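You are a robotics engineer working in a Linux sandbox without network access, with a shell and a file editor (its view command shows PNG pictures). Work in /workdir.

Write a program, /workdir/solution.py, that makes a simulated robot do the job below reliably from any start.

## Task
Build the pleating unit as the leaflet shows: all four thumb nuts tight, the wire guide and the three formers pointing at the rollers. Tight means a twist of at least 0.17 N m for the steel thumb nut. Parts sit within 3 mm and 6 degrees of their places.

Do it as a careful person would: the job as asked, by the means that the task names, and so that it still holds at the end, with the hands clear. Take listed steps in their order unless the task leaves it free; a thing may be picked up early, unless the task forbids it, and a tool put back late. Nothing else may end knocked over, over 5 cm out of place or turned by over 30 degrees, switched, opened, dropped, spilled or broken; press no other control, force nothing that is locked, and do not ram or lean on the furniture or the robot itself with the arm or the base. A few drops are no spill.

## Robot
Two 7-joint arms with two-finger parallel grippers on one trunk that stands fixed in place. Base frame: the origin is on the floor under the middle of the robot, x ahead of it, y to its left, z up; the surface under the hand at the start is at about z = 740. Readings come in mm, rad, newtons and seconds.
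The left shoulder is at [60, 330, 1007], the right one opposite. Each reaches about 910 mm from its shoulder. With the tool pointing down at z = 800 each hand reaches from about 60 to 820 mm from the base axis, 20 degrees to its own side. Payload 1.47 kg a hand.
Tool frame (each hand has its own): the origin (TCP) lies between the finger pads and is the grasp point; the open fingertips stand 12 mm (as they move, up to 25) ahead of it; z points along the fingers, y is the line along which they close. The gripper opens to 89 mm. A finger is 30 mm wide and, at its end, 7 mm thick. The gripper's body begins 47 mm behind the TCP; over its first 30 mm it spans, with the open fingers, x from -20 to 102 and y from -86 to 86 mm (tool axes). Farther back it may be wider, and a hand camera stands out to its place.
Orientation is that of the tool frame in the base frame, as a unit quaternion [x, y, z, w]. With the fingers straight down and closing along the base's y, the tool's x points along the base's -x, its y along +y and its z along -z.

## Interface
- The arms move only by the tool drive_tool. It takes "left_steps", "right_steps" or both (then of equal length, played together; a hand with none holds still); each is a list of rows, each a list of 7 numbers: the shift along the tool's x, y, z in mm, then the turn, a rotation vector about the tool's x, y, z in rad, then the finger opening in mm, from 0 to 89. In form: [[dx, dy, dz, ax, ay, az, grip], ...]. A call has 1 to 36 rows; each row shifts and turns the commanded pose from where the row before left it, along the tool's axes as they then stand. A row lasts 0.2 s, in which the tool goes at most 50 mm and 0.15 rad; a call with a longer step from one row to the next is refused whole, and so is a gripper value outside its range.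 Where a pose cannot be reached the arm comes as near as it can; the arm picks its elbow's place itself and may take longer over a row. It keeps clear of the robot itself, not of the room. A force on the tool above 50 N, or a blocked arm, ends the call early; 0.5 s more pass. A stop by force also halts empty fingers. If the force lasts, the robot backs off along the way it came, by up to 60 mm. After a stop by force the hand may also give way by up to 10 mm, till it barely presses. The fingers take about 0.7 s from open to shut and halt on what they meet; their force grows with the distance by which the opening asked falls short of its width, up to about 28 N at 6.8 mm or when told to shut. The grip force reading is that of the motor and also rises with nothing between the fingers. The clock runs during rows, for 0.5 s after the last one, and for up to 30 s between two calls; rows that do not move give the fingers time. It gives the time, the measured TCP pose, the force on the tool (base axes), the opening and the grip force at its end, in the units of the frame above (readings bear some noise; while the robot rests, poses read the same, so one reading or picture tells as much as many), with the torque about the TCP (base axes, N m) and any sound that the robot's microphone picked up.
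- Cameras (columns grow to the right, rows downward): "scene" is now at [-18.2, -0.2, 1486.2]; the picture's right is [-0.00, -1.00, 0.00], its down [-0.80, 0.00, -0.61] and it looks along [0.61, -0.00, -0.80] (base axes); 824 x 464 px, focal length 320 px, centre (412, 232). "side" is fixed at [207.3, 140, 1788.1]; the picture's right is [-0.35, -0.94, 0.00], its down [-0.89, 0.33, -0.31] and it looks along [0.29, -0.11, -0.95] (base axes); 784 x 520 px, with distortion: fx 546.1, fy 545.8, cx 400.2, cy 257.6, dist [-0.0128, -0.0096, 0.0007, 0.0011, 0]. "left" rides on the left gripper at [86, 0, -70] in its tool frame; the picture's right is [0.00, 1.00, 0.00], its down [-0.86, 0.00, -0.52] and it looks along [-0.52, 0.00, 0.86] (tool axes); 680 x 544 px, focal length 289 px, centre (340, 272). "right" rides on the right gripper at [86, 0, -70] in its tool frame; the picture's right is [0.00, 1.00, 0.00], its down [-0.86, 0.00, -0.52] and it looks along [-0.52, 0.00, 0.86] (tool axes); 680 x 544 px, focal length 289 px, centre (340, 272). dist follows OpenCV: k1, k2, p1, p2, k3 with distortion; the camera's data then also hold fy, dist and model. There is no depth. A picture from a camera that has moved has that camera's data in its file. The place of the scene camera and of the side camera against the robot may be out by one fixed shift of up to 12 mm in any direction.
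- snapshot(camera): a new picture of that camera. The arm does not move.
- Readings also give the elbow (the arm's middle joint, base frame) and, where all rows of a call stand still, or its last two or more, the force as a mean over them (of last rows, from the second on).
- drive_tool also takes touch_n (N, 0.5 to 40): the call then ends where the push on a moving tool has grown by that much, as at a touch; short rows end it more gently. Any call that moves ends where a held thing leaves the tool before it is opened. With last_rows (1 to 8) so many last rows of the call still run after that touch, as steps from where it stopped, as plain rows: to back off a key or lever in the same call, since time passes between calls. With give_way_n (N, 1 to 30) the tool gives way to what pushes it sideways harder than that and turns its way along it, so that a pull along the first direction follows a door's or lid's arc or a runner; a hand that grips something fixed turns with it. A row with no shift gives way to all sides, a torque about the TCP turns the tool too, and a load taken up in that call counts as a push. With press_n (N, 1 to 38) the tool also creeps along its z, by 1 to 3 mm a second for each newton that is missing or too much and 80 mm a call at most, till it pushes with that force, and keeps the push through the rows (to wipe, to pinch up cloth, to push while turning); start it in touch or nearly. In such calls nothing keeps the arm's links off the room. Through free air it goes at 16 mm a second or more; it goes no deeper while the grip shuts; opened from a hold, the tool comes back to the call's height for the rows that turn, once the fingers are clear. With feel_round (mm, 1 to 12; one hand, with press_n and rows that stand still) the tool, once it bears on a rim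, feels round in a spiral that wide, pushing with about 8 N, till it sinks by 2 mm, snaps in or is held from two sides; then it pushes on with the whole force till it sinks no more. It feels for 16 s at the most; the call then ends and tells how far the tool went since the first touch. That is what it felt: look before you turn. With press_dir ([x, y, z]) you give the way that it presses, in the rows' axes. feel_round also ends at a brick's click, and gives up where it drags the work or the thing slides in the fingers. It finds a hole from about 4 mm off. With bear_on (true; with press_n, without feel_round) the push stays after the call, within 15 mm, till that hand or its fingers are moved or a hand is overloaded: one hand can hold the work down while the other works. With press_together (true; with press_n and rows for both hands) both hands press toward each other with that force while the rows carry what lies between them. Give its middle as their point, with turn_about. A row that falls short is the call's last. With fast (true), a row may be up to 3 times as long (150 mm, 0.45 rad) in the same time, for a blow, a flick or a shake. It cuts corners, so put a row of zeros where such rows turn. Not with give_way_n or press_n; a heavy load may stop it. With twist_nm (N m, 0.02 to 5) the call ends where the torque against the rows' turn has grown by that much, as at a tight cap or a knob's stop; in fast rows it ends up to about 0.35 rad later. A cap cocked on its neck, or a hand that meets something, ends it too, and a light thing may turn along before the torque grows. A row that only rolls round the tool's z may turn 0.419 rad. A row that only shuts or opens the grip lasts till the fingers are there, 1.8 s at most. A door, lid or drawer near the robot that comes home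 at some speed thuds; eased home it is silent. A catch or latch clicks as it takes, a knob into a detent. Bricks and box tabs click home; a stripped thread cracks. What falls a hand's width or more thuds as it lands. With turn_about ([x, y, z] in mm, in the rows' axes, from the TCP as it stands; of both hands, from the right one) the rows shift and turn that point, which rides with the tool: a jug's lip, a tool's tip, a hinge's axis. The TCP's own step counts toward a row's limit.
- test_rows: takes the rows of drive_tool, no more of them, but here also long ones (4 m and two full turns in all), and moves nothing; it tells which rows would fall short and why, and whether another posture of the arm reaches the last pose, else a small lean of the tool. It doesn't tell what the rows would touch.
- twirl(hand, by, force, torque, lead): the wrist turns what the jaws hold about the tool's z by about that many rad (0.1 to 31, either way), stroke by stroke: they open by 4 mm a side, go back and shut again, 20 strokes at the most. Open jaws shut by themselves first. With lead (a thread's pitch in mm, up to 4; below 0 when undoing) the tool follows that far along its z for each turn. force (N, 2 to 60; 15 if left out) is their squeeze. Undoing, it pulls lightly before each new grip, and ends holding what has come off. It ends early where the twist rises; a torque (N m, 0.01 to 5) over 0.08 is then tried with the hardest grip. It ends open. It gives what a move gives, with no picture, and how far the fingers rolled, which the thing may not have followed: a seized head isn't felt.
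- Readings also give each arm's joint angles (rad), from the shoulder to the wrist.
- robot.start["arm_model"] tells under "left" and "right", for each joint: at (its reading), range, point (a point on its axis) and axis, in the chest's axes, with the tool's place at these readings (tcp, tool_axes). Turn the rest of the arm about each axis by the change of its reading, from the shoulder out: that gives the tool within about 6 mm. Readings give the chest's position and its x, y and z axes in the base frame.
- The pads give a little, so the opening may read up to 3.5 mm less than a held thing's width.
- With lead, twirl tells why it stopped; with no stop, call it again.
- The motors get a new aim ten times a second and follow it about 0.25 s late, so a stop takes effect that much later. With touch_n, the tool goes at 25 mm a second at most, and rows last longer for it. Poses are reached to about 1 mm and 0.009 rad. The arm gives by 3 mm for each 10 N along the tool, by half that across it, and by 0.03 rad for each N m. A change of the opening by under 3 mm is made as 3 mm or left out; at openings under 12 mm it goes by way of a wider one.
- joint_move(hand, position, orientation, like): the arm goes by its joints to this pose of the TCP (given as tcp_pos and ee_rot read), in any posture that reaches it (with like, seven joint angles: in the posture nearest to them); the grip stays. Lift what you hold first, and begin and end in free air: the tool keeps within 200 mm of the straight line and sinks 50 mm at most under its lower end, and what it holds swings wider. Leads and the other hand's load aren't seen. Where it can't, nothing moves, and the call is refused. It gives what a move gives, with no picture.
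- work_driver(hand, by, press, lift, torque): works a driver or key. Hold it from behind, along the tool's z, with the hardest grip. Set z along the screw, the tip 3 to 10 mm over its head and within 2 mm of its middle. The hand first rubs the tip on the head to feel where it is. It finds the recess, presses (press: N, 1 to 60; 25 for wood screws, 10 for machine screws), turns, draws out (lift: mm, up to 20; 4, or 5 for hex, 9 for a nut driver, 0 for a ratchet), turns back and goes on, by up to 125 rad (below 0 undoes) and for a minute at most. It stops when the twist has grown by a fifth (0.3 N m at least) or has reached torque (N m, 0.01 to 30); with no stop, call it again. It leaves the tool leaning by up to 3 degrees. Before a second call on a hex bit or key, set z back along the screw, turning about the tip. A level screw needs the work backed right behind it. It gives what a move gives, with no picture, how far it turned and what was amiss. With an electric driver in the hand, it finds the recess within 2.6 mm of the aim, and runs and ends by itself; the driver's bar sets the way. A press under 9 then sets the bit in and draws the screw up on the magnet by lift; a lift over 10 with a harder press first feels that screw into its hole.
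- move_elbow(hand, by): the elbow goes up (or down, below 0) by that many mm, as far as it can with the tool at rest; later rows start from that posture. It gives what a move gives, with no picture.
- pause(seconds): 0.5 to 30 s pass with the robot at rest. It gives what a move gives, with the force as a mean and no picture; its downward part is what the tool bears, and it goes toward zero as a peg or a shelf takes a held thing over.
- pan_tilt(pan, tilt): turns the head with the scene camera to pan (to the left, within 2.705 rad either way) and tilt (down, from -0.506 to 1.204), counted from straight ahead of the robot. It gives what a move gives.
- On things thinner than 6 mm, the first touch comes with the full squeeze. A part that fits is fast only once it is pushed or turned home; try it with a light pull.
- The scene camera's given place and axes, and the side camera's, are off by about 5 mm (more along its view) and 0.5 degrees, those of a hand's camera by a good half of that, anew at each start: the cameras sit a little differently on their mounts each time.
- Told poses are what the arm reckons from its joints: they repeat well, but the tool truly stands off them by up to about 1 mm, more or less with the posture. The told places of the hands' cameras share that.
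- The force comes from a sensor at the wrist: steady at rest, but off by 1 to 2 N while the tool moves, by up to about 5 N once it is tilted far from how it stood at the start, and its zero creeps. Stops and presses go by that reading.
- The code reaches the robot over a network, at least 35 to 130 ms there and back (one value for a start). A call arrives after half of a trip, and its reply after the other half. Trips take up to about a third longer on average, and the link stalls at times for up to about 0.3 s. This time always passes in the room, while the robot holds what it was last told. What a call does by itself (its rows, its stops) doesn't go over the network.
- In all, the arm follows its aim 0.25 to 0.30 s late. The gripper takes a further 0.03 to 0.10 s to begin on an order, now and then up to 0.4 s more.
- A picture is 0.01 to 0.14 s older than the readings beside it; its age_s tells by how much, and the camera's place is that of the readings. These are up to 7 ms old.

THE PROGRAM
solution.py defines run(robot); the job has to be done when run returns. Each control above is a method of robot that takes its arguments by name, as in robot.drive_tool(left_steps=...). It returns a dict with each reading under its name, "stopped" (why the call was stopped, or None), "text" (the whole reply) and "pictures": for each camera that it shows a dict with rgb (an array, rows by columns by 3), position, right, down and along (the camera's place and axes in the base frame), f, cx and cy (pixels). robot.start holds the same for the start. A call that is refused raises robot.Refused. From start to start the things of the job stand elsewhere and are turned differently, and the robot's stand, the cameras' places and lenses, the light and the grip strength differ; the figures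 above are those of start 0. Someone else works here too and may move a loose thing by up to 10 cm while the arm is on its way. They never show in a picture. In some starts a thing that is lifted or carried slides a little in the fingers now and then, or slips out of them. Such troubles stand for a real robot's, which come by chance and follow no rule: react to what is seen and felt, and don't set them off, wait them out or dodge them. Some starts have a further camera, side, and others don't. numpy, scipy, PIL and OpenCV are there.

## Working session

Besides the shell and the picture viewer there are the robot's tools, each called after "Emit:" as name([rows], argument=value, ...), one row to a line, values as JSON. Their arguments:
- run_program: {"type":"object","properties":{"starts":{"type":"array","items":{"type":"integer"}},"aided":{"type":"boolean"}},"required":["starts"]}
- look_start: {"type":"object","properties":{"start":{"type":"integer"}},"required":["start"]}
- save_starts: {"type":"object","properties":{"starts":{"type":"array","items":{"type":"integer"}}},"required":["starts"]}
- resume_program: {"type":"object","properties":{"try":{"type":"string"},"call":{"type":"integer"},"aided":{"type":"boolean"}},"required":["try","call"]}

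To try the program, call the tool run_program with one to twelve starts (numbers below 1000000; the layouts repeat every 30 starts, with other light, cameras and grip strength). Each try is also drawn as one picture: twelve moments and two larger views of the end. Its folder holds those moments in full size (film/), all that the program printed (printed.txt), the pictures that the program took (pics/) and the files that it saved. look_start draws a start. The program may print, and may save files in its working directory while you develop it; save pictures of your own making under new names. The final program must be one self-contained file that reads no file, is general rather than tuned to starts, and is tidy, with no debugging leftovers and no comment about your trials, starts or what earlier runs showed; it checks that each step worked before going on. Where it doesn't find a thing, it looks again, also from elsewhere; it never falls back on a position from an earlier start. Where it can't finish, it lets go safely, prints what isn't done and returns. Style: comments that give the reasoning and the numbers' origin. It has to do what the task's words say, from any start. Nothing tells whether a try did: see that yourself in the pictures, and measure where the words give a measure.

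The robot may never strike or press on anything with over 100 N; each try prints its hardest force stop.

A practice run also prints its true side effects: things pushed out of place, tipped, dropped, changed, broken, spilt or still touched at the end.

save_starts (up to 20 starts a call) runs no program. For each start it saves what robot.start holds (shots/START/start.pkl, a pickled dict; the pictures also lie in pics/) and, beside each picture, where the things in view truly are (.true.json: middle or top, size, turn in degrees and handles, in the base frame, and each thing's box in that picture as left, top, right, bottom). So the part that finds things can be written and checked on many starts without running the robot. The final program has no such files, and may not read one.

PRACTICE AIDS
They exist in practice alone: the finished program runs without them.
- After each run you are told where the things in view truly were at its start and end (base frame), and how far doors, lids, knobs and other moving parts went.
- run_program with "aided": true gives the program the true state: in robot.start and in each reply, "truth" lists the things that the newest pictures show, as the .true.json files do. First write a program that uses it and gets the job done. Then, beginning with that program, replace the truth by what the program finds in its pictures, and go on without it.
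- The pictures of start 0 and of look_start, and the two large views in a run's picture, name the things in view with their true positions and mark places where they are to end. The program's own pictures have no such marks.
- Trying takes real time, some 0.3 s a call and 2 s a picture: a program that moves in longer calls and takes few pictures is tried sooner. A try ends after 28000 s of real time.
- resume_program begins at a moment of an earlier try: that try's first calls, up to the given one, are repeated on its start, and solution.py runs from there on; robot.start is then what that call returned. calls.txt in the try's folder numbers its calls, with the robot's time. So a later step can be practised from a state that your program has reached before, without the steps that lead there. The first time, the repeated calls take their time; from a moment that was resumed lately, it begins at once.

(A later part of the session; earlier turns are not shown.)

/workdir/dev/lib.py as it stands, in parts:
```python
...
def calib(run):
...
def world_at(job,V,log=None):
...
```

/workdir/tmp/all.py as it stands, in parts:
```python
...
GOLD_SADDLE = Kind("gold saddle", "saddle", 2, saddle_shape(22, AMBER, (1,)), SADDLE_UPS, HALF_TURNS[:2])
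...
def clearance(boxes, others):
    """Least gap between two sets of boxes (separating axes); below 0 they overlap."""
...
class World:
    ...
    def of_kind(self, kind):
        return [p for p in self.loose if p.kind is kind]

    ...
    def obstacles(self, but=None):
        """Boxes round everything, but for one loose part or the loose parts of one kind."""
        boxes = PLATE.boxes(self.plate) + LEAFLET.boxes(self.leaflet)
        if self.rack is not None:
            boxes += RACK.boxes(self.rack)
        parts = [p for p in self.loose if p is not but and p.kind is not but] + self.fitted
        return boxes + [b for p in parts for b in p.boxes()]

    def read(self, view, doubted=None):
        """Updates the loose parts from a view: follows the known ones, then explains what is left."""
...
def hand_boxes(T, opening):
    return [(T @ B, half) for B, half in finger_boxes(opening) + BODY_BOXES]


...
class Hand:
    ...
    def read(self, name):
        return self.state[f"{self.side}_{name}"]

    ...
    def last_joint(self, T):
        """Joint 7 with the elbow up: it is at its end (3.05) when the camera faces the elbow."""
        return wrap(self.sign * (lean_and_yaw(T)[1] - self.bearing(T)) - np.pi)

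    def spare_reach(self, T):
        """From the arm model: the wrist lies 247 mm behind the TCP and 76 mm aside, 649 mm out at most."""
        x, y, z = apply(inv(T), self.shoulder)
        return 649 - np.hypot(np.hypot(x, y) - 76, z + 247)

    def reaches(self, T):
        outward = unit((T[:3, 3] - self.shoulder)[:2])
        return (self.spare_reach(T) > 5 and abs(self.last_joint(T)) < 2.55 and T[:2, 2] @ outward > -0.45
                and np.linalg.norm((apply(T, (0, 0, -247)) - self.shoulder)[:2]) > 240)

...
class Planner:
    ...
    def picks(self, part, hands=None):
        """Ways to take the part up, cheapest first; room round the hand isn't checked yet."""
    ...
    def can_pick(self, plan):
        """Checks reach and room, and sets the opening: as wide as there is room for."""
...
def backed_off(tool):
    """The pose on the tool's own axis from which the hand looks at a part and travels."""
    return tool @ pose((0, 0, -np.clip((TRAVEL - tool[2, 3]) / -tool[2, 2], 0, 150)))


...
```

Emit:
run_program(starts=[0,5,8,27], aided=true)

```text
start 0: the program ran to its end; ended at 716 s after 382 calls; force stops 0; side effects: none; picture: runs/013_start0/film.png
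truly, at the start (base frame, mm): gold saddle middle [441.0, 203.0, 751.0], turned -55.0 degrees; gold saddle middle [489.0, -419.0, 751.0], turned 178.0 degrees; bare metal roller middle [681.0, 289.0, 764.0], turned -98.0 degrees; black saddle middle [470.0, 33.0, 756.0], turned -99.0 degrees; black saddle middle [416.0, -63.0, 756.0], turned -47.0 degrees; red rubber roller middle [749.0, 280.0, 764.0], turned -98.0 degrees; blue saddle middle [415.0, 108.0, 748.0], turned 110.0 degrees; blue saddle middle [746.0, -132.0, 748.0], turned 155.0 degrees; orange wire guide middle [687.0, -330.0, 761.0], turned -108.0 degrees; yellow pleat former middle [677.0, -187.0, 758.0], turned -178.0 degrees; green pleat former middle [767.0, -325.0, 756.0], turned -150.0 degrees; purple pleat former middle [792.0, -228.0, 755.0], turned -62.0 degrees; steel thumb nut middle [603.0, -188.0, 747.0], turned 50.0 degrees; steel thumb nut middle [523.0, -256.0, 747.0], turned 32.0 degrees; steel thumb nut middle [377.0, -259.0, 747.0], turned 115.0 degrees; steel thumb nut middle [586.0, -280.0, 747.0], turned -116.0 degrees
truly, at the end (base frame, mm): gold saddle middle [638.0, -112.0, 765.0], turned -90.0 degrees; gold saddle middle [639.0, 112.0, 765.0], turned 90.0 degrees; bare metal roller middle [638.0, 1.0, 775.0], turned 90.0 degrees; black saddle middle [639.0, 112.0, 792.0], turned -90.0 degrees; black saddle middle [638.0, -112.0, 792.0], turned -90.0 degrees; red rubber roller middle [638.0, 0.0, 808.0], turned 90.0 degrees; blue saddle middle [638.0, -111.0, 816.0], turned 90.0 degrees; blue saddle middle [639.0, 113.0, 816.0], turned 90.0 degrees; orange wire guide middle [571.0, 66.0, 775.0], turned -90.0 degrees; yellow pleat former middle [572.0, 22.0, 772.0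], turned -90.0 degrees; green pleat former middle [571.0, -22.0, 770.0], turned -90.0 degrees; purple pleat former middle [571.0, -65.0, 769.0], turned -90.0 degrees; steel thumb nut middle [664.0, 112.0, 839.0], turned 102.0 degrees; steel thumb nut middle [612.0, -112.0, 839.0], turned 19.0 degrees; steel thumb nut middle [612.0, 112.0, 839.0], turned 174.0 degrees; steel thumb nut middle [664.0, -112.0, 839.0], turned -126.0 degrees

start 5: the program ran to its end; ended at 903 s after 502 calls; force stops 0; side effects: none; picture: runs/013_start5/film.png
truly, at the start (base frame, mm): gold saddle middle [328.0, 335.0, 751.0], turned 46.0 degrees; gold saddle middle [587.0, -415.0, 751.0], turned 10.0 degrees; bare metal roller middle [648.0, 397.0, 764.0], turned -86.0 degrees; black saddle middle [573.0, 383.0, 756.0], turned 142.0 degrees; black saddle middle [443.0, 131.0, 756.0], turned 50.0 degrees; red rubber roller middle [716.0, 401.0, 764.0], turned -86.0 degrees; blue saddle middle [762.0, 175.0, 748.0], turned -165.0 degrees; blue saddle middle [509.0, -181.0, 748.0], turned 23.0 degrees; orange wire guide middle [903.0, -182.0, 761.0], turned -114.0 degrees; yellow pleat former middle [744.0, 91.0, 758.0], turned 73.0 degrees; green pleat former middle [725.0, -362.0, 756.0], turned 113.0 degrees; purple pleat former middle [735.0, -20.0, 755.0], turned -151.0 degrees; steel thumb nut middle [561.0, -92.0, 747.0], turned -174.0 degrees; steel thumb nut middle [657.0, -90.0, 747.0], turned -63.0 degrees; steel thumb nut middle [696.0, -139.0, 747.0], turned 159.0 degrees; steel thumb nut middle [613.0, -240.0, 747.0], turned -49.0 degrees
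truly, at the end (base frame, mm): gold saddle middle [638.0, 212.0, 765.0], turned 90.0 degrees; gold saddle middle [638.0, -12.0, 765.0], turned 90.0 degrees; bare metal roller middle [638.0, 100.0, 775.0], turned 90.0 degrees; black saddle middle [638.0, -13.0, 792.0], turned 90.0 degrees; black saddle middle [638.0, 212.0, 792.0], turned 90.0 degrees; red rubber roller middle [637.0, 100.0, 808.0], turned 90.0 degrees; blue saddle middle [638.0, -12.0, 816.0], turned -90.0 degrees; blue saddle middle [637.0, 212.0, 816.0], turned 89.0 degrees; orange wire guide middle [570.0, 167.0, 775.0], turned -90.0 degrees; yellow pleat former middle [571.0, 122.0, 772.0], turned -90.0 degrees; green pleat former middle [571.0, 78.0, 770.0], turned -90.0 degrees; purple pleat former middle [571.0, 34.0, 769.0], turned -90.0 degrees; steel thumb nut middle [612.0, -12.0, 839.0], turned 163.0 degrees; steel thumb nut middle [664.0, 212.0, 839.0], turned -34.0 degrees; steel thumb nut middle [664.0, -12.0, 839.0], turned 140.0 degrees; steel thumb nut middle [612.0, 212.0, 839.0], turned 37.0 degrees

start 8: the program ran to its end; ended at 741 s after 404 calls; force stops 0; side effects: none; picture: runs/013_start8/film.png
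truly, at the start (base frame, mm): gold saddle middle [429.0, 414.0, 751.0], turned 107.0 degrees; gold saddle middle [509.0, -185.0, 751.0], turned 64.0 degrees; bare metal roller middle [647.0, 380.0, 764.0], turned -85.0 degrees; black saddle middle [794.0, 404.0, 756.0], turned 162.0 degrees; black saddle middle [402.0, 158.0, 756.0], turned -158.0 degrees; red rubber roller middle [715.0, 386.0, 764.0], turned -85.0 degrees; blue saddle middle [510.0, 292.0, 748.0], turned -97.0 degrees; blue saddle middle [382.0, -264.0, 748.0], turned 11.0 degrees; orange wire guide middle [691.0, -299.0, 761.0], turned -124.0 degrees; yellow pleat former middle [701.0, -150.0, 758.0], turned -98.0 degrees; green pleat former middle [807.0, -296.0, 756.0], turned -3.0 degrees; purple pleat former middle [675.0, -219.0, 755.0], turned -103.0 degrees; steel thumb nut middle [489.0, -43.0, 747.0], turned -163.0 degrees; steel thumb nut middle [594.0, -165.0, 747.0], turned 76.0 degrees; steel thumb nut middle [510.0, -288.0, 747.0], turned 57.0 degrees; steel thumb nut middle [604.0, -221.0, 747.0], turned -103.0 degrees
truly, at the end (base frame, mm): gold saddle middle [637.0, 162.0, 765.0], turned 90.0 degrees; gold saddle middle [638.0, -62.0, 765.0], turned 90.0 degrees; bare metal roller middle [638.0, 49.0, 775.0], turned 90.0 degrees; black saddle middle [639.0, -62.0, 792.0], turned 90.0 degrees; black saddle middle [638.0, 163.0, 792.0], turned -90.0 degrees; red rubber roller middle [638.0, 51.0, 808.0], turned 90.0 degrees; blue saddle middle [638.0, 163.0, 816.0], turned -90.0 degrees; blue saddle middle [639.0, -62.0, 816.0], turned 90.0 degrees; orange wire guide middle [570.0, 116.0, 775.0], turned -90.0 degrees; yellow pleat former middle [571.0, 72.0, 772.0],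 turned -90.0 degrees; green pleat former middle [571.0, 29.0, 770.0], turned -90.0 degrees; purple pleat former middle [571.0, -16.0, 769.0], turned -90.0 degrees; steel thumb nut middle [612.0, 162.0, 839.0], turned -116.0 degrees; steel thumb nut middle [612.0, -62.0, 839.0], turned 61.0 degrees; steel thumb nut middle [664.0, 162.0, 839.0], turned 147.0 degrees; steel thumb nut middle [664.0, -62.0, 839.0], turned -118.0 degrees

start 27: the program ran to its end; ended at 499 s after 157 calls; force stops 0; side effects: none; picture: runs/013_start27/film.png
truly, at the start (base frame, mm): gold saddle middle [780.0, 4.0, 751.0], turned -22.0 degrees; gold saddle middle [409.0, -220.0, 751.0], turned -55.0 degrees; bare metal roller middle [676.0, 386.0, 764.0], turned -121.0 degrees; black saddle middle [514.0, 16.0, 756.0], turned 49.0 degrees; black saddle middle [668.0, -424.0, 756.0], turned 73.0 degrees; red rubber roller middle [846.0, 402.0, 756.0], turned 88.0 degrees; blue saddle middle [501.0, 281.0, 748.0], turned -136.0 degrees; blue saddle middle [525.0, -344.0, 748.0], turned 80.0 degrees; orange wire guide middle [740.0, -308.0, 761.0], turned 11.0 degrees; yellow pleat former middle [677.0, -134.0, 758.0], turned 94.0 degrees; green pleat former middle [746.0, -370.0, 756.0], turned 92.0 degrees; purple pleat former middle [783.0, -92.0, 755.0], turned -111.0 degrees; steel thumb nut middle [564.0, -162.0, 747.0], turned -88.0 degrees; steel thumb nut middle [662.0, -217.0, 747.0], turned 19.0 degrees; steel thumb nut middle [583.0, -210.0, 747.0], turned 176.0 degrees; steel thumb nut middle [520.0, -259.0, 747.0], turned 41.0 degrees
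truly, at the end (base frame, mm): gold saddle middle [780.0, 4.0, 751.0], turned -22.0 degrees; gold saddle middle [688.0, -62.0, 765.0], turned -90.0 degrees; bare metal roller middle [676.0, 386.0, 764.0], turned -121.0 degrees; black saddle middle [514.0, 16.0, 756.0], turned 49.0 degrees; black saddle middle [668.0, -424.0, 756.0], turned 73.0 degrees; red rubber roller middle [846.0, 402.0, 756.0], turned 88.0 degrees; blue saddle middle [501.0, 281.0, 748.0], turned -136.0 degrees; blue saddle middle [525.0, -344.0, 748.0], turned 80.0 degrees; orange wire guide middle [740.0, -308.0, 761.0], turned 11.0 degrees; yellow pleat former middle [677.0, -134.0, 758.0], turned 94.0 degrees; green pleat former middle [746.0, -370.0, 756.0], turned 92.0 degrees; purple pleat former middle [783.0, -92.0, 755.0], turned -111.0 degrees; steel thumb nut middle [564.0, -162.0, 747.0], turned -88.0 degrees; steel thumb nut middle [662.0, -217.0, 747.0], turned 19.0 degrees; steel thumb nut middle [583.0, -210.0, 747.0], turned 176.0 degrees; steel thumb nut middle [520.0, -259.0, 747.0], turned 41.0 degrees
Not finished: the left gold saddle could not be fitted. Not fitted: left gold saddle, bare roller, left black saddle, right black saddle, red roller, left blue saddle, right blue saddle, near left thumb nut, near right thumb nut, far left thumb nut, far right thumb nut, purple former, green former, yellow former, orange wire guide.
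```

```bash
cd /workdir && cut -c1-230 runs/013_start27/log.txt | grep -E "PLAN|NOPLAN|TROUB|STOP|again|plate \[|cpu" | head -50; for s in 0 5 8; do echo == $s; grep -E "NOPLAN|TROUB|STOP|SLIPPED|cpu|felt|pressed" runs/013_start$s/log.txt | cut -c1-200; done
```

```text
[28 t=55] plate [652.1  50. ] leaflet [838.26 -34.65] rack [704.42 367.56] n 16
[28 t=55] PLAN gold saddle [ 409. -220.  751.] turns 0.0 q 0.89 right w 16.0 open 34.0 lean 0.0 G [ 0.   0.  23.1] cost 0.9 -> right gold saddle drop 8
[31 t=78]    again [370.85 224.02   0.  ] 0.57 0.93 False False
[31 t=78]    again [-0.63 -0.01  0.  ] 0.0 0.95 False True
[39 t=91] plate [ 0.03 -0.47] -2.02 0.94
[47 t=105] plate [ 0.08 -0.63] -0.43 0.84
[47 t=105] NOPLAN [(array([780.,   4., 751.]), np.float64(0.0), False, np.float64(0.9286484388476799))]
[50 t=116] NOPLAN [(array([779.,   3., 751.]), np.float64(0.0), False, np.float64(0.9459659462504206))]
[54 t=129] NOPLAN [(array([779.,   3., 751.]), np.float64(0.0), False, np.float64(0.924612679880254))]
[56 t=140] NOPLAN [(array([779.,   4., 751.]), np.float64(0.0), False, np.float64(0.9250217959895379))]
[63 t=161] NOPLAN [(array([780.,   4., 751.]), np.float64(0.0), False, np.float64(0.919223686456284))]
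[66 t=174] NOPLAN [(array([780.,   3., 751.]), np.float64(0.0), False, np.float64(0.9429590228993164))]
[68 t=184] NOPLAN [(array([780.,   3., 751.]), np.float64(0.0), False, np.float64(0.9289105004392522))]
[70 t=191] NOPLAN [(array([780.,   3., 751.]), np.float64(0.0), False, np.float64(0.9435490960652251))]
[78 t=218] NOPLAN [(array([780.,   3., 751.]), np.float64(0.0), False, np.float64(0.9068461772199239))]
[80 t=222] NOPLAN [(array([780.,   3., 751.]), np.float64(0.0), False, np.float64(0.9208293732878627))]
[87 t=254] NOPLAN [(array([780.,   4., 751.]), np.float64(0.0), False, np.float64(0.8717524275344235))]
[90 t=270] NOPLAN [(array([780.,   3., 751.]), np.float64(0.0), False, np.float64(0.9439718533633286))]
[92 t=280] NOPLAN [(array([780.,   4., 751.]), np.float64(0.0), False, np.float64(0.9223439106626174))]
[94 t=286] NOPLAN [(array([779.,   4., 751.]), np.float64(0.0), False, np.float64(0.9420692276647864))]
[118 t=354] NOPLAN [(array([780.,   3., 751.]), np.float64(0.0), False, np.float64(0.9305782374644651))]
[121 t=370] NOPLAN [(array([780.,   3., 751.]), np.float64(0.0), False, np.float64(0.9331929423536063))]
[128 t=392] NOPLAN [(array([780.,   3., 751.]), np.float64(0.0), False, np.float64(0.8951251388081733))]
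[131 t=404] NOPLAN [(array([780.,   4., 751.]), np.float64(0.0), False, np.float64(0.9403514860703148))]
[133 t=414] NOPLAN [(array([780.,   4., 751.]), np.float64(0.0), False, np.float64(0.9273515857956085))]
[135 t=421] NOPLAN [(array([780.,   4., 751.]), np.float64(0.0), False, np.float64(0.948579535230822))]
[144 t=450] NOPLAN [(array([779.,   4., 751.]), np.float64(0.0), False, np.float64(0.9290335035496325))]
[146 t=461] NOPLAN [(array([780.,   3., 751.]), np.float64(0.0), False, np.float64(0.9265034204425109))]
[153 t=479] NOPLAN [(array([780.,   4., 751.]), np.float64(0.0), False, np.float64(0.8945044348942203))]
[157 t=499] cpu 109.92
== 0
[59 t=140] STOP drive_tool stopped in row 4 (right hand): the held thing left the tool; the commanded pose is now the measured one
[59 t=140] SLIPPED [612.5  22.1 892.1]
[59 t=140] TROUBLE the gold saddle slipped out of the fingers
[382 t=716] cpu 49.8
== 5
[432 t=787] TROUBLE the orange wire guide has swivelled too far in the fingers
[461 t=833]    pressed 9.25 [-2.8, -2.4, 23.5]
[462 t=835] TROUBLE the right hand was stopped on its way: it fell short
[479 t=860] TROUBLE the fingers did not close properly on the orange wire guide
[502 t=903] cpu 52.54
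== 8
[126 t=246] NOPLAN [(array([711., 388., 756.]), np.float64(0.0), False, np.float64(0.8757438447223524))]
[157 t=311] TROUBLE the fingers did not close properly on the blue saddle
[404 t=741] cpu 42.28
```

```bash
cd /workdir && cat dev/lib.py && cat > tmp/k14.py <<'E'
exec(open('dev/lib.py').read())
job,V,rec=calib('013_start27'); W=world_at(job,V); P=Planner(W,job.hands)
part=[p for p in W.of_kind(GOLD_SADDLE) if p.T[0,3]>700][0]; print(part.T, W.leaflet)
pl=P.picks(part); print(len(pl))
for p in pl[:400:12]:
    t=part.T@p.G
    ob=W.obstacles(but=part)
    bx=[b for b in hand_boxes(t,p.grip.width+7)]
    gaps=[(round(clearance(bx,[o]),1),i) for i,o in enumerate(ob)]
    print(p.hand.side,round(p.cost,2),p.grip.width,'lean',np.degrees(np.arccos(-t[2,2])).round(),'camz',t[2,0].round(2),t[:2,0].round(2),p.hand.reaches(t),p.hand.reaches(backed_off(t)),round(p.hand.spare_reach(t)),round(p.hand.last_joint(t),2),sorted(gaps)[:2],P.can_pick(p))
E
python tmp/k14.py
```

```text
import glob,pickle,sys,json,time
src=''.join(open(f).read() for f in sorted(glob.glob('/workdir/src/*.py')))
open('/workdir/tmp/all.py','w').write(src)
exec(compile(src,'/workdir/tmp/all.py','exec'))
np.set_printoptions(suppress=True,precision=2,linewidth=200)
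def loadv(f,mount=None,tint=None):
    d=pickle.load(open(f,'rb')); p=d['pic']
    if p['rgb'].ndim<3: p['rgb']=cv2.imdecode(p['rgb'],1)
    h=d['cam']; v=View(p,np.array(d['state'][h+'_tcp_pos'],float),d['state'][h+'_opening'],mount,tint); v.truth=d.get('truth'); v.hand=h; v.told=np.array(p['position']); v.state=d['state']
    return v
PAL=np.array([[0,0,0],[190,220,190],[230,0,0],[255,120,0],[230,200,0],[0,150,0],[0,60,255],[150,0,220],[20,20,20],[90,90,140],[255,200,255],[0,0,0]],np.uint8)
def show(ims,cols,out='tmp/a.png',sc=1):
    ims=[np.clip(i,0,255).astype(np.uint8) for i in ims]
    while len(ims)%cols: ims.append(np.zeros_like(ims[0]))
    im=np.vstack([np.hstack(ims[i:i+cols]) for i in range(0,len(ims),cols)])[:,:,::-1]
    cv2.imwrite(out,cv2.resize(im,None,fx=sc,fy=sc,interpolation=cv2.INTER_AREA))
def draw(v,items,sc=1,gain=1):
    im=np.clip(cv2.resize(v.rgb,None,fx=sc,fy=sc,interpolation=cv2.INTER_CUBIC)*gain,0,255).astype(np.uint8)
    for shape,T in items:
        at,_=v.edge_points(shape,T)
        for u in (v.project(apply(T,at))+.5)*sc-.5: cv2.circle(im,tuple(np.round(u).astype(int).tolist()),1 if sc>2 else 0,(255,0,255),-1)
    return im
NAMES={'gold saddle':GOLD_SADDLE,'black saddle':BLACK_SADDLE,'blue saddle':BLUE_SADDLE,'bare metal roller':BARE_ROLLER,'red rubber roller':RED_ROLLER,'steel thumb nut':NUT,'purple pleat former':PURPLE_FORMER,'green pleat former':GREEN_FORMER,'yellow pleat former':YELLOW_FORMER,'orange wire guide':WIRE_GUIDE}
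def truthT(t):
    k=NAMES[t['name']]; T=pose(t['centre'],np.radians(t['yaw'])*Z)
    if k.family=='former': T=at_height(T@pose((0,-19.,0)),t['foot_top_z'][0])
    return k,T
def compare(W,truth,verbose=False):
    left=list(W.loose); out=[]; E=[]
    for t in truth:
        k,T=truthT(t); c=[p for p in left if p.kind is k and distance(p.T,T)<15]
        if not c: out.append(f'MISS {k.name} {T[:2,3]}'); continue
        p=c[0]; left.remove(p); a=0 if k is NUT else min(np.linalg.norm(rotvec(inv(T)@p.T@w)) for w in k.twins); d=distance(p.T,T); E.append((d,p.quality))
        if verbose or d>4 or a>.08 or p.kind.turns(p.T): out.append(f'{k.name} d={p.T[:3,3]-T[:3,3]} a={a:.2f} rest={p.kind.turns(p.T)} q={p.quality:.2f}')
    out+=[f'EXTRA {p.kind.name} {p.T[:2,3]} q={p.quality:.2f} rest={p.kind.turns(p.T)}' for p in left]
    E=np.array(E); return f'n={len(E)} dmed={np.median(E[:,0]):.1f} qmin={E[:,1].min():.2f} qmed={np.median(E[:,1]):.2f} '+'; '.join(out)
import os
exec(open('/workdir/dev/hook.py').read())
_LOG=sys.stdout
def records(run):
    f=open(f'/workdir/runs/{run}/rec.pkl','rb'); start=pickle.load(f); out=[]
    while True:
        try: out.append(pickle.load(f))
        except EOFError: break
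    files=sorted(glob.glob(f'/workdir/runs/{run}/pics/*.png')); files=[x for x in files if not os.path.basename(x).startswith('000')]
    snaps=[r for r in out if r[0]=='snapshot']
    assert len(files)==len(snaps),(len(files),len(snaps))
    for r,x in zip(snaps,files): r[2]['file']=x
    return start,out
class Done(BaseException): pass
class Replay:
    replay=True
    class Refused(Exception): pass
    def __init__(s,run,stop=None):
        global _REC
        s.start,s.rec=records(run); s.n=0; s.t=0; s.stop=stop; s.truth={}; _REC=s
    def __getattr__(s,name):
        def call(**k):
            if s.n>=len(s.rec) or s.n==s.stop: raise Done('end')
            nm,kk,r=s.rec[s.n]
            if nm!=name or set(k)!=set(kk) or kk.get('camera')!=k.get('camera'): raise Done(f'diverged at {s.n}: {nm} vs {name}')
            s.n+=1
            if isinstance(r,str): raise s.Refused(r)
            s.t=r.get('time',s.t)
            for x in r.get('truth') or []: s.truth[x['name'],tuple(x['centre'])]=x
            if name=='snapshot':
                r=dict(r); r['pictures']={c:{**p,'rgb':cv2.imread(r['file'])[:,:,::-1].copy()} for c,p in r['pictures'].items()}
            return r
        return call
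def replay(run,stop=None):
    R=Replay(run,stop); job=Job(R)
    try: job.build()
    except Done as e: print('replay:',e)
    return job,R
def snapviews(run,job=None):
    start,rec=records(run); st=dict(start); out={}
    for n,(nm,k,r) in enumerate(rec,1):
        if isinstance(r,str): continue
        if nm=='snapshot':
            h=k['camera']; H=job and [x for x in job.hands if x.side==h][0]
            out[n]=(lambda r=r,h=h,p=st[h+'_tcp_pos'],o=st[h+'_opening'],H=H: View({**r['pictures'][h],'rgb':cv2.imread(r['file'])[:,:,::-1].copy()},np.array(p,float),max(o,0),H and H.mount,H and H.tint))
        else: st.update(r)
    return out
def calib(run):
    job=Job(Replay(run))
    for l in open(f'/workdir/runs/{run}/log.txt'):
        if 'calibrated' in l:
            side=l.split()[3]; a=[np.array(x.split(),float) for x in re.findall(r'\[([^\]t]*)\]',l)]
            yaw=float(l.split(']')[-1].split()[0])
            h=[h for h in job.hands if h.side==side][0]; h.mount=pose(a[0],a[1]*1e-3); h.plate=pose((*a[2],TABLE),yaw*1e-3*Z)
    V=snapviews(run,job); start,rec=records(run)
    for h in job.hands:
        h.tint=np.median([V[n]().tint for n in sorted(V)[:4] if rec[n-1][1]['camera']==h.side],0)
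    return job,snapviews(run,job),rec
def crop(v,at,half,sc,items=(),gain=1.0):
    u=np.round(v.project(np.array(at,float))).astype(int); im=draw(v,items,sc,gain)
    im=np.pad(im,((half*sc,)*2,(half*sc,)*2,(0,0))); u=np.clip(u,0,v.size-1)
    return im[u[1]*sc:(u[1]+2*half)*sc,u[0]*sc:(u[0]+2*half)*sc]
def truth_at(rec,n):
    for r in rec[:n][::-1]:
        if not isinstance(r[2],str) and r[2].get('truth'): return r[2]['truth']
def world_at(job,V,log=None):
    plate=between(job.hands[0].plate,job.hands[1].plate,.5)
    views=[V[k]() for k in sorted(V)[:12]]
    W=World(plate,find_leaflet(views,plate))
    for v in sorted(views,key=lambda v:-v.eye[2]):
        W.read(v)
        if log: log(W,v)
    return W
[[ -0.93  -0.38  -0.   779.94]
 [  0.38  -0.93   0.     3.78]
 [ -0.     0.     1.   751.  ]
 [  0.     0.     0.     1.  ]] [[  0.87  -0.     0.5  838.26]
 [  0.     1.     0.   -34.65]
 [ -0.5    0.     0.87 740.  ]
 [  0.     0.     0.     1.  ]]
379
right 1.7 16.0 lean 30.0 camz 0.5 [0.33 0.8 ] True True 20 -0.88 [(np.float64(-14.8), 3), (np.float64(18.1), 0)] False
right 2.26 16.0 lean 23.0 camz -0.38 [-0.35 -0.85] True True 8 2.29 [(np.float64(-6.6), 3), (np.float64(12.5), 38)] False
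right 2.5 16.0 lean 45.0 camz 0.71 [0.27 0.65] True True 51 -0.95 [(np.float64(-15.9), 3), (np.float64(15.5), 0)] False
right 2.69 16.0 lean 23.0 camz 0.38 [0.35 0.85] True True 9 -0.86 [(np.float64(-2.9), 3), (np.float64(16.0), 0)] False
right 2.88 16.0 lean 30.0 camz -0.5 [-0.33 -0.8 ] True True 29 2.25 [(np.float64(-12.4), 3), (np.float64(-1.4), 38)] False
right 2.97 16.0 lean 30.0 camz -0.5 [-0.33 -0.8 ] True True 18 2.27 [(np.float64(-7.8), 3), (np.float64(11.7), 43)] False
right 3.11 16.0 lean 38.0 camz 0.61 [0.3  0.73] True True 42 -0.93 [(np.float64(-7.9), 3), (np.float64(17.0), 0)] False
right 3.22 16.0 lean 23.0 camz -0.38 [-0.35 -0.85] True True 9 2.28 [(np.float64(-1.0), 3), (np.float64(13.6), 38)] False
right 3.34 16.0 lean 53.0 camz 0.79 [0.23 0.56] True True 60 -0.98 [(np.float64(-18.3), 3), (np.float64(17.3), 0)] False
left 3.45 72.0 lean 30.0 camz 0.5 [ 0.8  -0.33] True True 55 0.04 [(np.float64(-2.1), 3), (np.float64(10.1), 0)] False
right 3.52 16.0 lean 45.0 camz 0.71 [0.27 0.65] True True 60 -0.97 [(np.float64(-27.7), 3), (np.float64(9.9), 0)] False
left 3.61 72.0 lean 15.0 camz 0.26 [ 0.89 -0.37] True True 11 0.04 [(np.float64(-2.1), 3), (np.float64(6.2), 0)] False
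right 3.74 16.0 lean 60.0 camz 0.87 [0.19 0.46] True True 69 -1.02 [(np.float64(-26.0), 3), (np.float64(5.0), 39)] False
left 3.84 72.0 lean 30.0 camz 0.5 [ 0.8  -0.33] True True 49 0.04 [(np.float64(-2.1), 3), (np.float64(16.7), 0)] False
right 3.91 72.0 lean 30.0 camz 0.5 [ 0.8  -0.33] True True 5 0.95 [(np.float64(-2.1), 3), (np.float64(16.7), 0)] False
right 3.99 16.0 lean 60.0 camz 0.87 [0.19 0.46] True True 75 -1.03 [(np.float64(-14.5), 3), (np.float64(3.5), 39)] False
right 4.08 16.0 lean 38.0 camz 0.61 [0.3  0.73] True True 50 -0.94 [(np.float64(-20.4), 3), (np.float64(11.9), 0)] False
right 4.16 16.0 lean 45.0 camz 0.71 [0.27 0.65] True True 62 -0.98 [(np.float64(-28.8), 3), (np.float64(9.9), 0)] False
right 4.3 16.0 lean 53.0 camz 0.79 [0.23 0.56] True True 72 -1.01 [(np.float64(-19.2), 3), (np.float64(8.8), 43)] False
right 4.38 16.0 lean 68.0 camz 0.92 [0.15 0.35] True True 77 -1.06 [(np.float64(-18.3), 3), (np.float64(-13.3), 39)] False
left 4.48 72.0 lean 38.0 camz 0.61 [ 0.73 -0.3 ] True True 78 0.05 [(np.float64(-2.1), 3), (np.float64(7.8), 0)] False
right 4.6 72.0 lean 30.0 camz 0.5 [ 0.8  -0.33] True True 8 0.96 [(np.float64(-2.1), 3), (np.float64(16.7), 0)] False
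right 4.7 72.0 lean 45.0 camz 0.71 [ 0.65 -0.27] True True 35 1.03 [(np.float64(-2.1), 3), (np.float64(4.9), 0)] False
right 4.85 72.0 lean 53.0 camz 0.79 [ 0.56 -0.23] True True 38 1.05 [(np.float64(-2.1), 3), (np.float64(8.5), 0)] False
left 4.95 72.0 lean 45.0 camz 0.71 [ 0.65 -0.27] True True 86 0.05 [(np.float64(-2.1), 3), (np.float64(11.7), 0)] False
left 5.06 72.0 lean 30.0 camz 0.5 [ 0.8  -0.33] True True 66 0.04 [(np.float64(-2.1), 3), (np.float64(3.4), 0)] False
right 5.25 72.0 lean 60.0 camz 0.87 [ 0.46 -0.19] True True 42 1.08 [(np.float64(-2.1), 3), (np.float64(5.0), 0)] False
left 5.41 72.0 lean 60.0 camz 0.87 [ 0.46 -0.19] True True 93 0.05 [(np.float64(-2.1), 3), (np.float64(5.0), 0)] False
left 5.59 72.0 lean 53.0 camz 0.79 [ 0.56 -0.23] True True 91 0.05 [(np.float64(-2.1), 3), (np.float64(12.4), 0)] False
right 5.82 72.0 lean 60.0 camz 0.87 [ 0.46 -0.19] True True 42 1.07 [(np.float64(-2.1), 3), (np.float64(8.9), 0)] False
right 6.14 72.0 lean 60.0 camz 0.87 [ 0.46 -0.19] True True 43 1.08 [(np.float64(-2.1), 3), (np.float64(8.9), 0)] False
right 6.6 72.0 lean 68.0 camz 0.92 [ 0.35 -0.15] True True 46 1.1 [(np.float64(-5.6), 6), (np.float64(-2.4), 0)] False
```

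View /workdir/runs/013_start27/film.png

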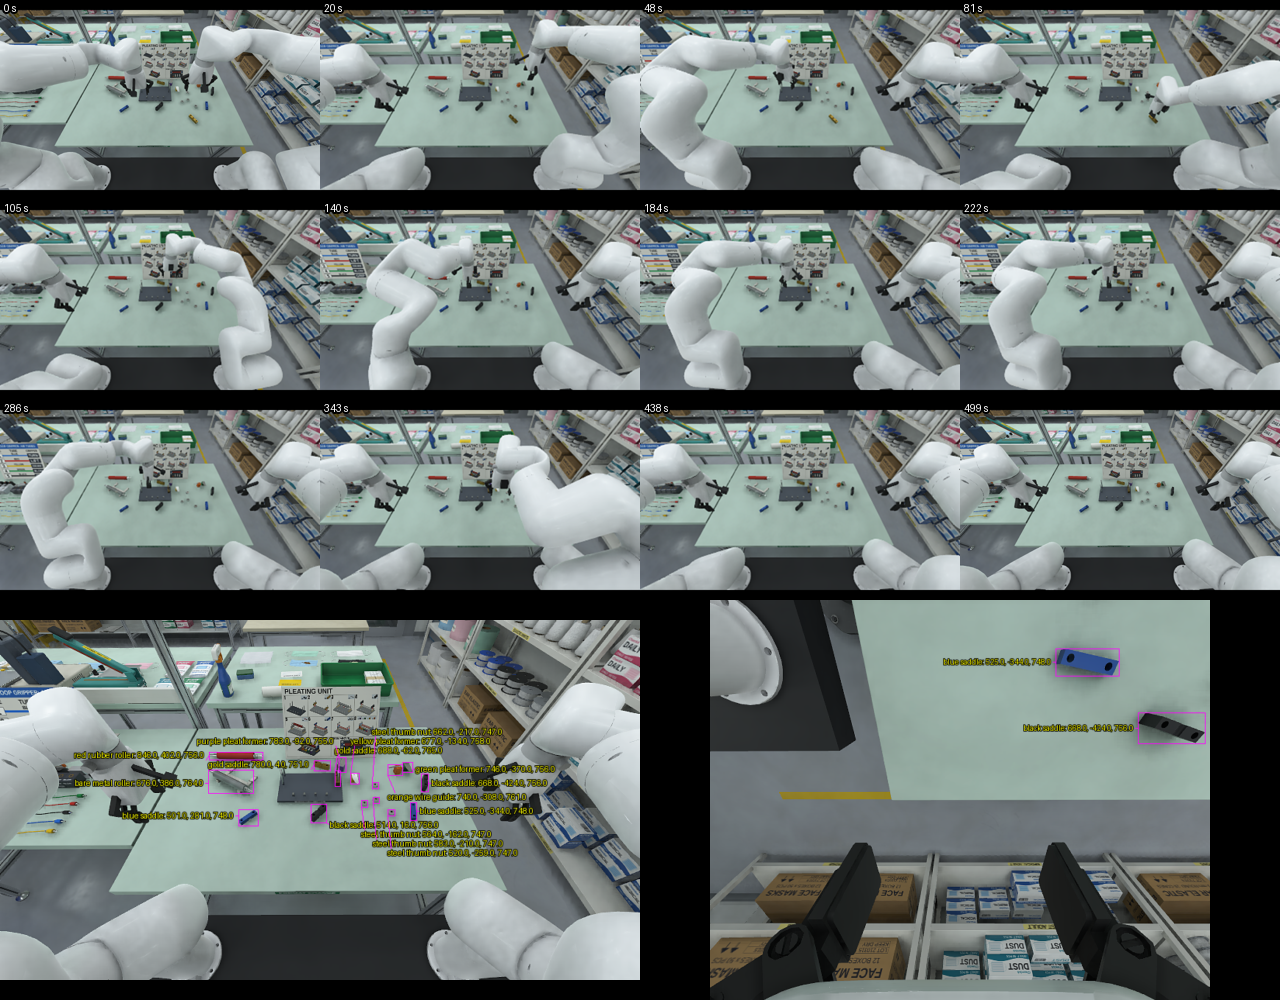

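```bash
cd /workdir && ls shots | tr '\n' ' '; ls shots/5 shots/5/pics; ls tmp/*.py tmp/*.pkl tmp/*.json 2>/dev/null | tr '\n' ' '; grep -l "shots" tmp/*.py; head -c 900 shots/5/pics/000_scene.true.json; grep -A12 "PLAN green" runs/013_start8/log.txt | cut -c1-220 | head -30
```

```text
0 1 10 11 12 13 14 15 16 17 18 19 2 20 21 22 23 24 25 26 27 28 29 3 4 5 6 7 8 9 shots/5:
pics
start.pkl

shots/5/pics:
000_left.json
000_left.png
000_left.true.json
000_right.json
000_right.png
000_right.true.json
000_scene.json
000_scene.png
000_scene.true.json
000_side.json
000_side.png
000_side.true.json
tmp/all.py tmp/cal21.pkl tmp/col.py tmp/crop.py tmp/e1.py tmp/e2.py tmp/e3.py tmp/e4.py tmp/e5.py tmp/e6.py tmp/e7.py tmp/e8.py tmp/fit2.py tmp/fitg.py tmp/j10.pkl tmp/j9.pkl tmp/k1.py tmp/k10.py tmp/k11.py tmp/k12.py tmp/k13.py tmp/k14.py tmp/k2.py tmp/k3.py tmp/k4.py tmp/k5.py tmp/k6.py tmp/k7.py tmp/k8.py tmp/k9.py tmp/leaf.py tmp/mo.py tmp/mont.py tmp/pk.py tmp/plate.py tmp/r1.py tmp/r2.py tmp/r3.py tmp/r4.py tmp/summ.py tmp/summ2.py tmp/t1.py tmp/t2.py tmp/t3.py tmp/t4.py tmp/x.pkl tmp/z.py tmp/col.py
tmp/leaf.py
tmp/mont.py
tmp/summ.py
tmp/summ2.py
{"time_s": 0.0, "things": [{"name": "gold saddle", "centre": [328.0, 335.0, 751.0], "size": [16.0, 72.0, 22.0], "yaw": 46.0, "tilt": 0, "foot_top_z": [740.0, 762.0], "box": [251, 293, 287, 323]}, {"name": "gold saddle", "centre": [587.0, -415.0, 751.0], "size": [16.0, 72.0, 22.0], "yaw": 10.0, "tilt": 0, "foot_top_z": [740.0, 762.0], "box": [570, 221, 603, 233]}, {"name": "bare metal roller", "centre": [648.0, 397.0, 764.0], "size": [248.0, 32.0, 32.0], "yaw": -86.0, "tilt": 0, "foot_top_z": [748.0, 780.0], "box": [231, 190, 325, 203]}, {"name": "black saddle", "centre": [573.0, 383.0, 756.0], "size": [16.0, 72.0, 32.0], "yaw": 142.0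, "tilt": 0, "foot_top_z": [740.0, 772.0], "box": [264, 208, 289, 233]}, {"name": "black saddle", "centre": [443.0, 131.0, 756.0], "size": [16.0, 72.0, 32.0], "yaw": 50.0, "tilt": 0, "foot_top_z": [740.0, 772.0], "box": [354, 251, 382, 281]}, {"name": "red ru[325 t=599] PLAN green former [ 806. -315.  740.] turns 0.0 q 0.77 right w 24.0 open 42.0 lean 7.45 G [-2.48  0.   42.94] cost 5.01 -> [363.  21. 783.] drop 0
[327 t=605]    again [0.17 0.2  0.  ] 0.01 0.81 False True
[331 t=611] gripped green former 24.8 24.0 [ 0.62  0.94 -0.64] [-0.5, 0.5, 2.5]
[343 t=634] PLAN green former [365.  20. 740.] turns 0.0 q 0.81 right w 24.0 open 42.0 lean 0.0 G [ 0.   0.  38.1] cost 0.03 -> green former drop 0
[346 t=642]    again [-0.34 -0.11  0.  ] 0.02 0.83 False True
[350 t=649] gripped green former 24.1 24.0 [-0.45 -0.1   0.4 ] [0.0, 0.4, 0.6]
[351 t=649]    fit 0.74 0.97
[351 t=649] hold [0.22 0.16 0.34] [ 0.47  3.41 -0.64] 0.74 | est-true [ 0.45 -0.49 -0.22] yaw -29.0 tilt 0
[354 t=654]    fit 0.75 0.97
[354 t=654] hold [ 0.15 -0.01 -0.02] [ 0.21 -0.89  0.27] 0.75 | est-true [-0.08 -0.03 -0.43] yaw -89.0 tilt 0
[354 t=654] plate [ 0.22 -0.08] 0.15 0.95
[359 t=663] settled [-0.05 -0.11 18.08] [-5.31  1.48  4.44]
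[360 t=666]    down to 8.2 height 8.08 [-0.1, 0.4, 0.6] [-0.08, 0.0, -0.02]
[361 t=669]    down to -2 height -0.12 [-1.6, -0.8, 4.6] [-0.11, 0.04, -0.03]
[365 t=673] plate [ 0.22 -0.38] 0.2 0.9
[365 t=673]    fit 0.83 0.9
```

```bash
cd /workdir && head -30 tmp/leaf.py | cut -c1-200; ls dev; head -20 tmp/t4.py tmp/pk.py | cut -c1-200; sed -n '/^\[42[0-9] /,/^\[48[0-9] /p' runs/013_start5/log.txt | grep -v "  fit" | cut -c1-240 | head -50
```

```text
import cv2, numpy as np, pickle, glob
from scipy.spatial.transform import Rotation as Rot
np.set_printoptions(suppress=True,precision=2,linewidth=200)
im=cv2.imread('runs/004_start21/pics/014_right.png')[::-1,::-1].copy()
src=np.float32([[1144-952,235],[1716-952,236],[1779-952,705],[1074-952,687]])/1.4
H=cv2.getPerspectiveTransform(src,np.float32([[0,0],[420,0],[420,297],[0,297]]))
ref=cv2.warpPerspective(im,H,(420,297))
sift=cv2.SIFT_create(contrastThreshold=0.01)
k0,d0=sift.detectAndCompute(cv2.cvtColor(cv2.resize(ref,None,fx=2,fy=2),6),None)
out=[]
for s in range(30):
    best=None
    for c in('side','scene','left','right'):
        im=cv2.imread(f'shots/{s}/pics/000_{c}.png'); im=cv2.resize(im,None,fx=2,fy=2,interpolation=cv2.INTER_CUBIC)
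        k,d=sift.detectAndCompute(cv2.cvtColor(im,6),None)
        m=[a for a,b in cv2.BFMatcher().knnMatch(d0,d,k=2) if a.distance<.8*b.distance]
        if len(m)<8: continue
        H,inl=cv2.findHomography(np.float32([k[a.trainIdx].pt for a in m]),np.float32([k0[a.queryIdx].pt for a in m]),cv2.RANSAC,4)
        if H is None: continue
        if best is None or inl.sum()>best[0]: best=(inl.sum(),cv2.warpPerspective(im,H,(840,594)),c)
    o=best[1]; o=np.hstack([o[400:590,100:360],o[230:420,630:830]]).copy(); cv2.putText(o,f'{s} {best[2]}',(0,20),0,.6,(0,0,255),2); out.append(o)
out+=[out[0]*0]*2
cv2.imwrite('tmp/a.png',np.vstack([np.hstack(out[k:k+4]) for k in range(0,32,4)]))
base.py
build.py
ed.py
hook.py
lib.py
meas.py
==> tmp/t4.py <==
exec(open('dev/lib.py').read())
for s in map(int,sys.argv[1:]):
    t=time.time();V=[loadv(f'runs/007_start{s}/{n}.pkl') for n in('l0','r0','l1','r1','l2','r2')]
    P=find_plate(V); t1=time.time(); Lf=find_leaflet([V[1],V[4]],P); W=World(P,Lf); t2=time.time()
    truth={}
    for v in V:
        W.read(v)
        for x in v.truth: truth[x['name'],tuple(x['centre'])]=x
    print(s,P[:2,3],round(rotvec(P)[2],3),Lf[:2,3],f'{t1-t:.1f} {t2-t1:.1f} {time.time()-t2:.1f}',compare(W,truth.values()))

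==> tmp/pk.py <==
import cv2, sys, numpy as np, pickle
out,cols,sc,rot=sys.argv[1],int(sys.argv[2]),float(sys.argv[3]),int(sys.argv[4])
ims=[]
for f in sys.argv[5:]:
    im=pickle.load(open(f,'rb'))['pic']['rgb'][:,:,::-1].copy()
    if rot: im=im[::-1,::-1].copy()
    im=cv2.resize(im,None,fx=sc,fy=sc,interpolation=cv2.INTER_CUBIC if sc>1 else cv2.INTER_AREA)
    cv2.putText(im,f.split('/')[-1],(5,20),0,0.6,(0,0,255),2); ims.append(im)
while len(ims)%cols: ims.append(np.zeros_like(ims[0]))
cv2.imwrite(out,np.vstack([np.hstack(ims[i:i+cols]) for i in range(0,len(ims),cols)]))
[422 t=773] PLAN orange wire guide [366. 102. 740.] turns 0.0 q 0.8 right w 24.0 open 42.0 lean 0.0 G [ 0.   0.  43.3] cost 0.02 -> orange wire guide drop 0
[424 t=775]    again [0.06 0.71 0.  ] 0.02 0.82 False True
[428 t=782] gripped orange wire guide 24.2 24.0 [-0.05 -0.25 -0.1 ] [-0.1, 0.7, -0.7]
[429 t=782] hold [0.12 0.21 0.31] [ 0.68 -3.17  0.45] 0.62 | est-true [ 0.84 -0.74 -0.89] yaw -30.0 tilt 0
[432 t=787] hold [-0.16 -0.01  2.8 ] [ 0.65 98.7   0.13] 0.76 | est-true [-1.23 -1.12 -2.09] yaw -90.0 tilt 0
[432 t=787] plate [ 0.82 -1.05] -1.73 0.79
[432 t=787] TROUBLE the orange wire guide has swivelled too far in the fingers
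[441 t=801] PLAN orange wire guide [367. 103. 740.] turns 0.0 q 0.83 right w 24.0 open 42.0 lean 0.0 G [ 0.   0.  43.3] cost 0.02 -> orange wire guide drop 0
[443 t=804]    again [-0.19 -0.11  0.  ] 0.03 0.86 False True
[447 t=811] gripped orange wire guide 24.2 24.0 [-0.28 -0.26  0.5 ] [-0.1, 0.7, -0.5]
[448 t=811] hold [0.27 0.1  0.56] [ 0.07 -0.66 -0.38] 0.61 | est-true [ 0.51 -0.88 -1.16] yaw -31.0 tilt 0
[451 t=816] hold [-2.03  0.13  2.99] [ 0.33  9.06 -0.13] 0.79 | est-true [-1.25 -1.15 -4.18] yaw -90.0 tilt 0
[451 t=816] plate [ 0.76 -1.05] -1.24 0.79
[457 t=826] settled [ 0.28  0.4  18.36] [ 4.36 -4.41 -3.1 ]
[458 t=828]    down to 8.2 height 10.56 [-0.8, 0.1, 2.9] [-0.11, 0.03, -0.01]
[459 t=829]    down to 7 height 10.56 [-2.1, -1.0, 8.1] [-0.19, 0.12, -0.01]
[460 t=831]    down to -2 height 10.56 [0.0, 0.6, -0.6] [-0.09, -0.01, -0.01]
[461 t=833]    pressed 9.25 [-2.8, -2.4, 23.5]
[462 t=835] TROUBLE the right hand was stopped on its way: it fell short
[471 t=849] PLAN orange wire guide [367. 102. 740.] turns 0.0 q 0.82 right w 24.0 open 42.0 lean 0.0 G [ 0.   0.  43.3] cost 0.01 -> orange wire guide drop 0
[473 t=851]    again [ 0.25 -0.18  0.  ] 0.02 0.82 False True
[477 t=859] gripped orange wire guide 24.2 24.0 [ 0.31 -0.26 -0.1 ] [-0.2, 1.0, -0.4]
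[478 t=859] hold [0.27 0.16 0.34] [0.11 3.75 0.11] 0.4 | est-true [ 0.99 -0.49  0.36] yaw -31.0 tilt 0
[479 t=860] TROUBLE the fingers did not close properly on the orange wire guide
[482 t=863] PLAN orange wire guide [367. 102. 740.] turns 0.0 q 0.83 left w 24.0 open 42.0 lean 0.0 G [ 0.   0.  43.3] cost 0.25 -> orange wire guide drop 0
```

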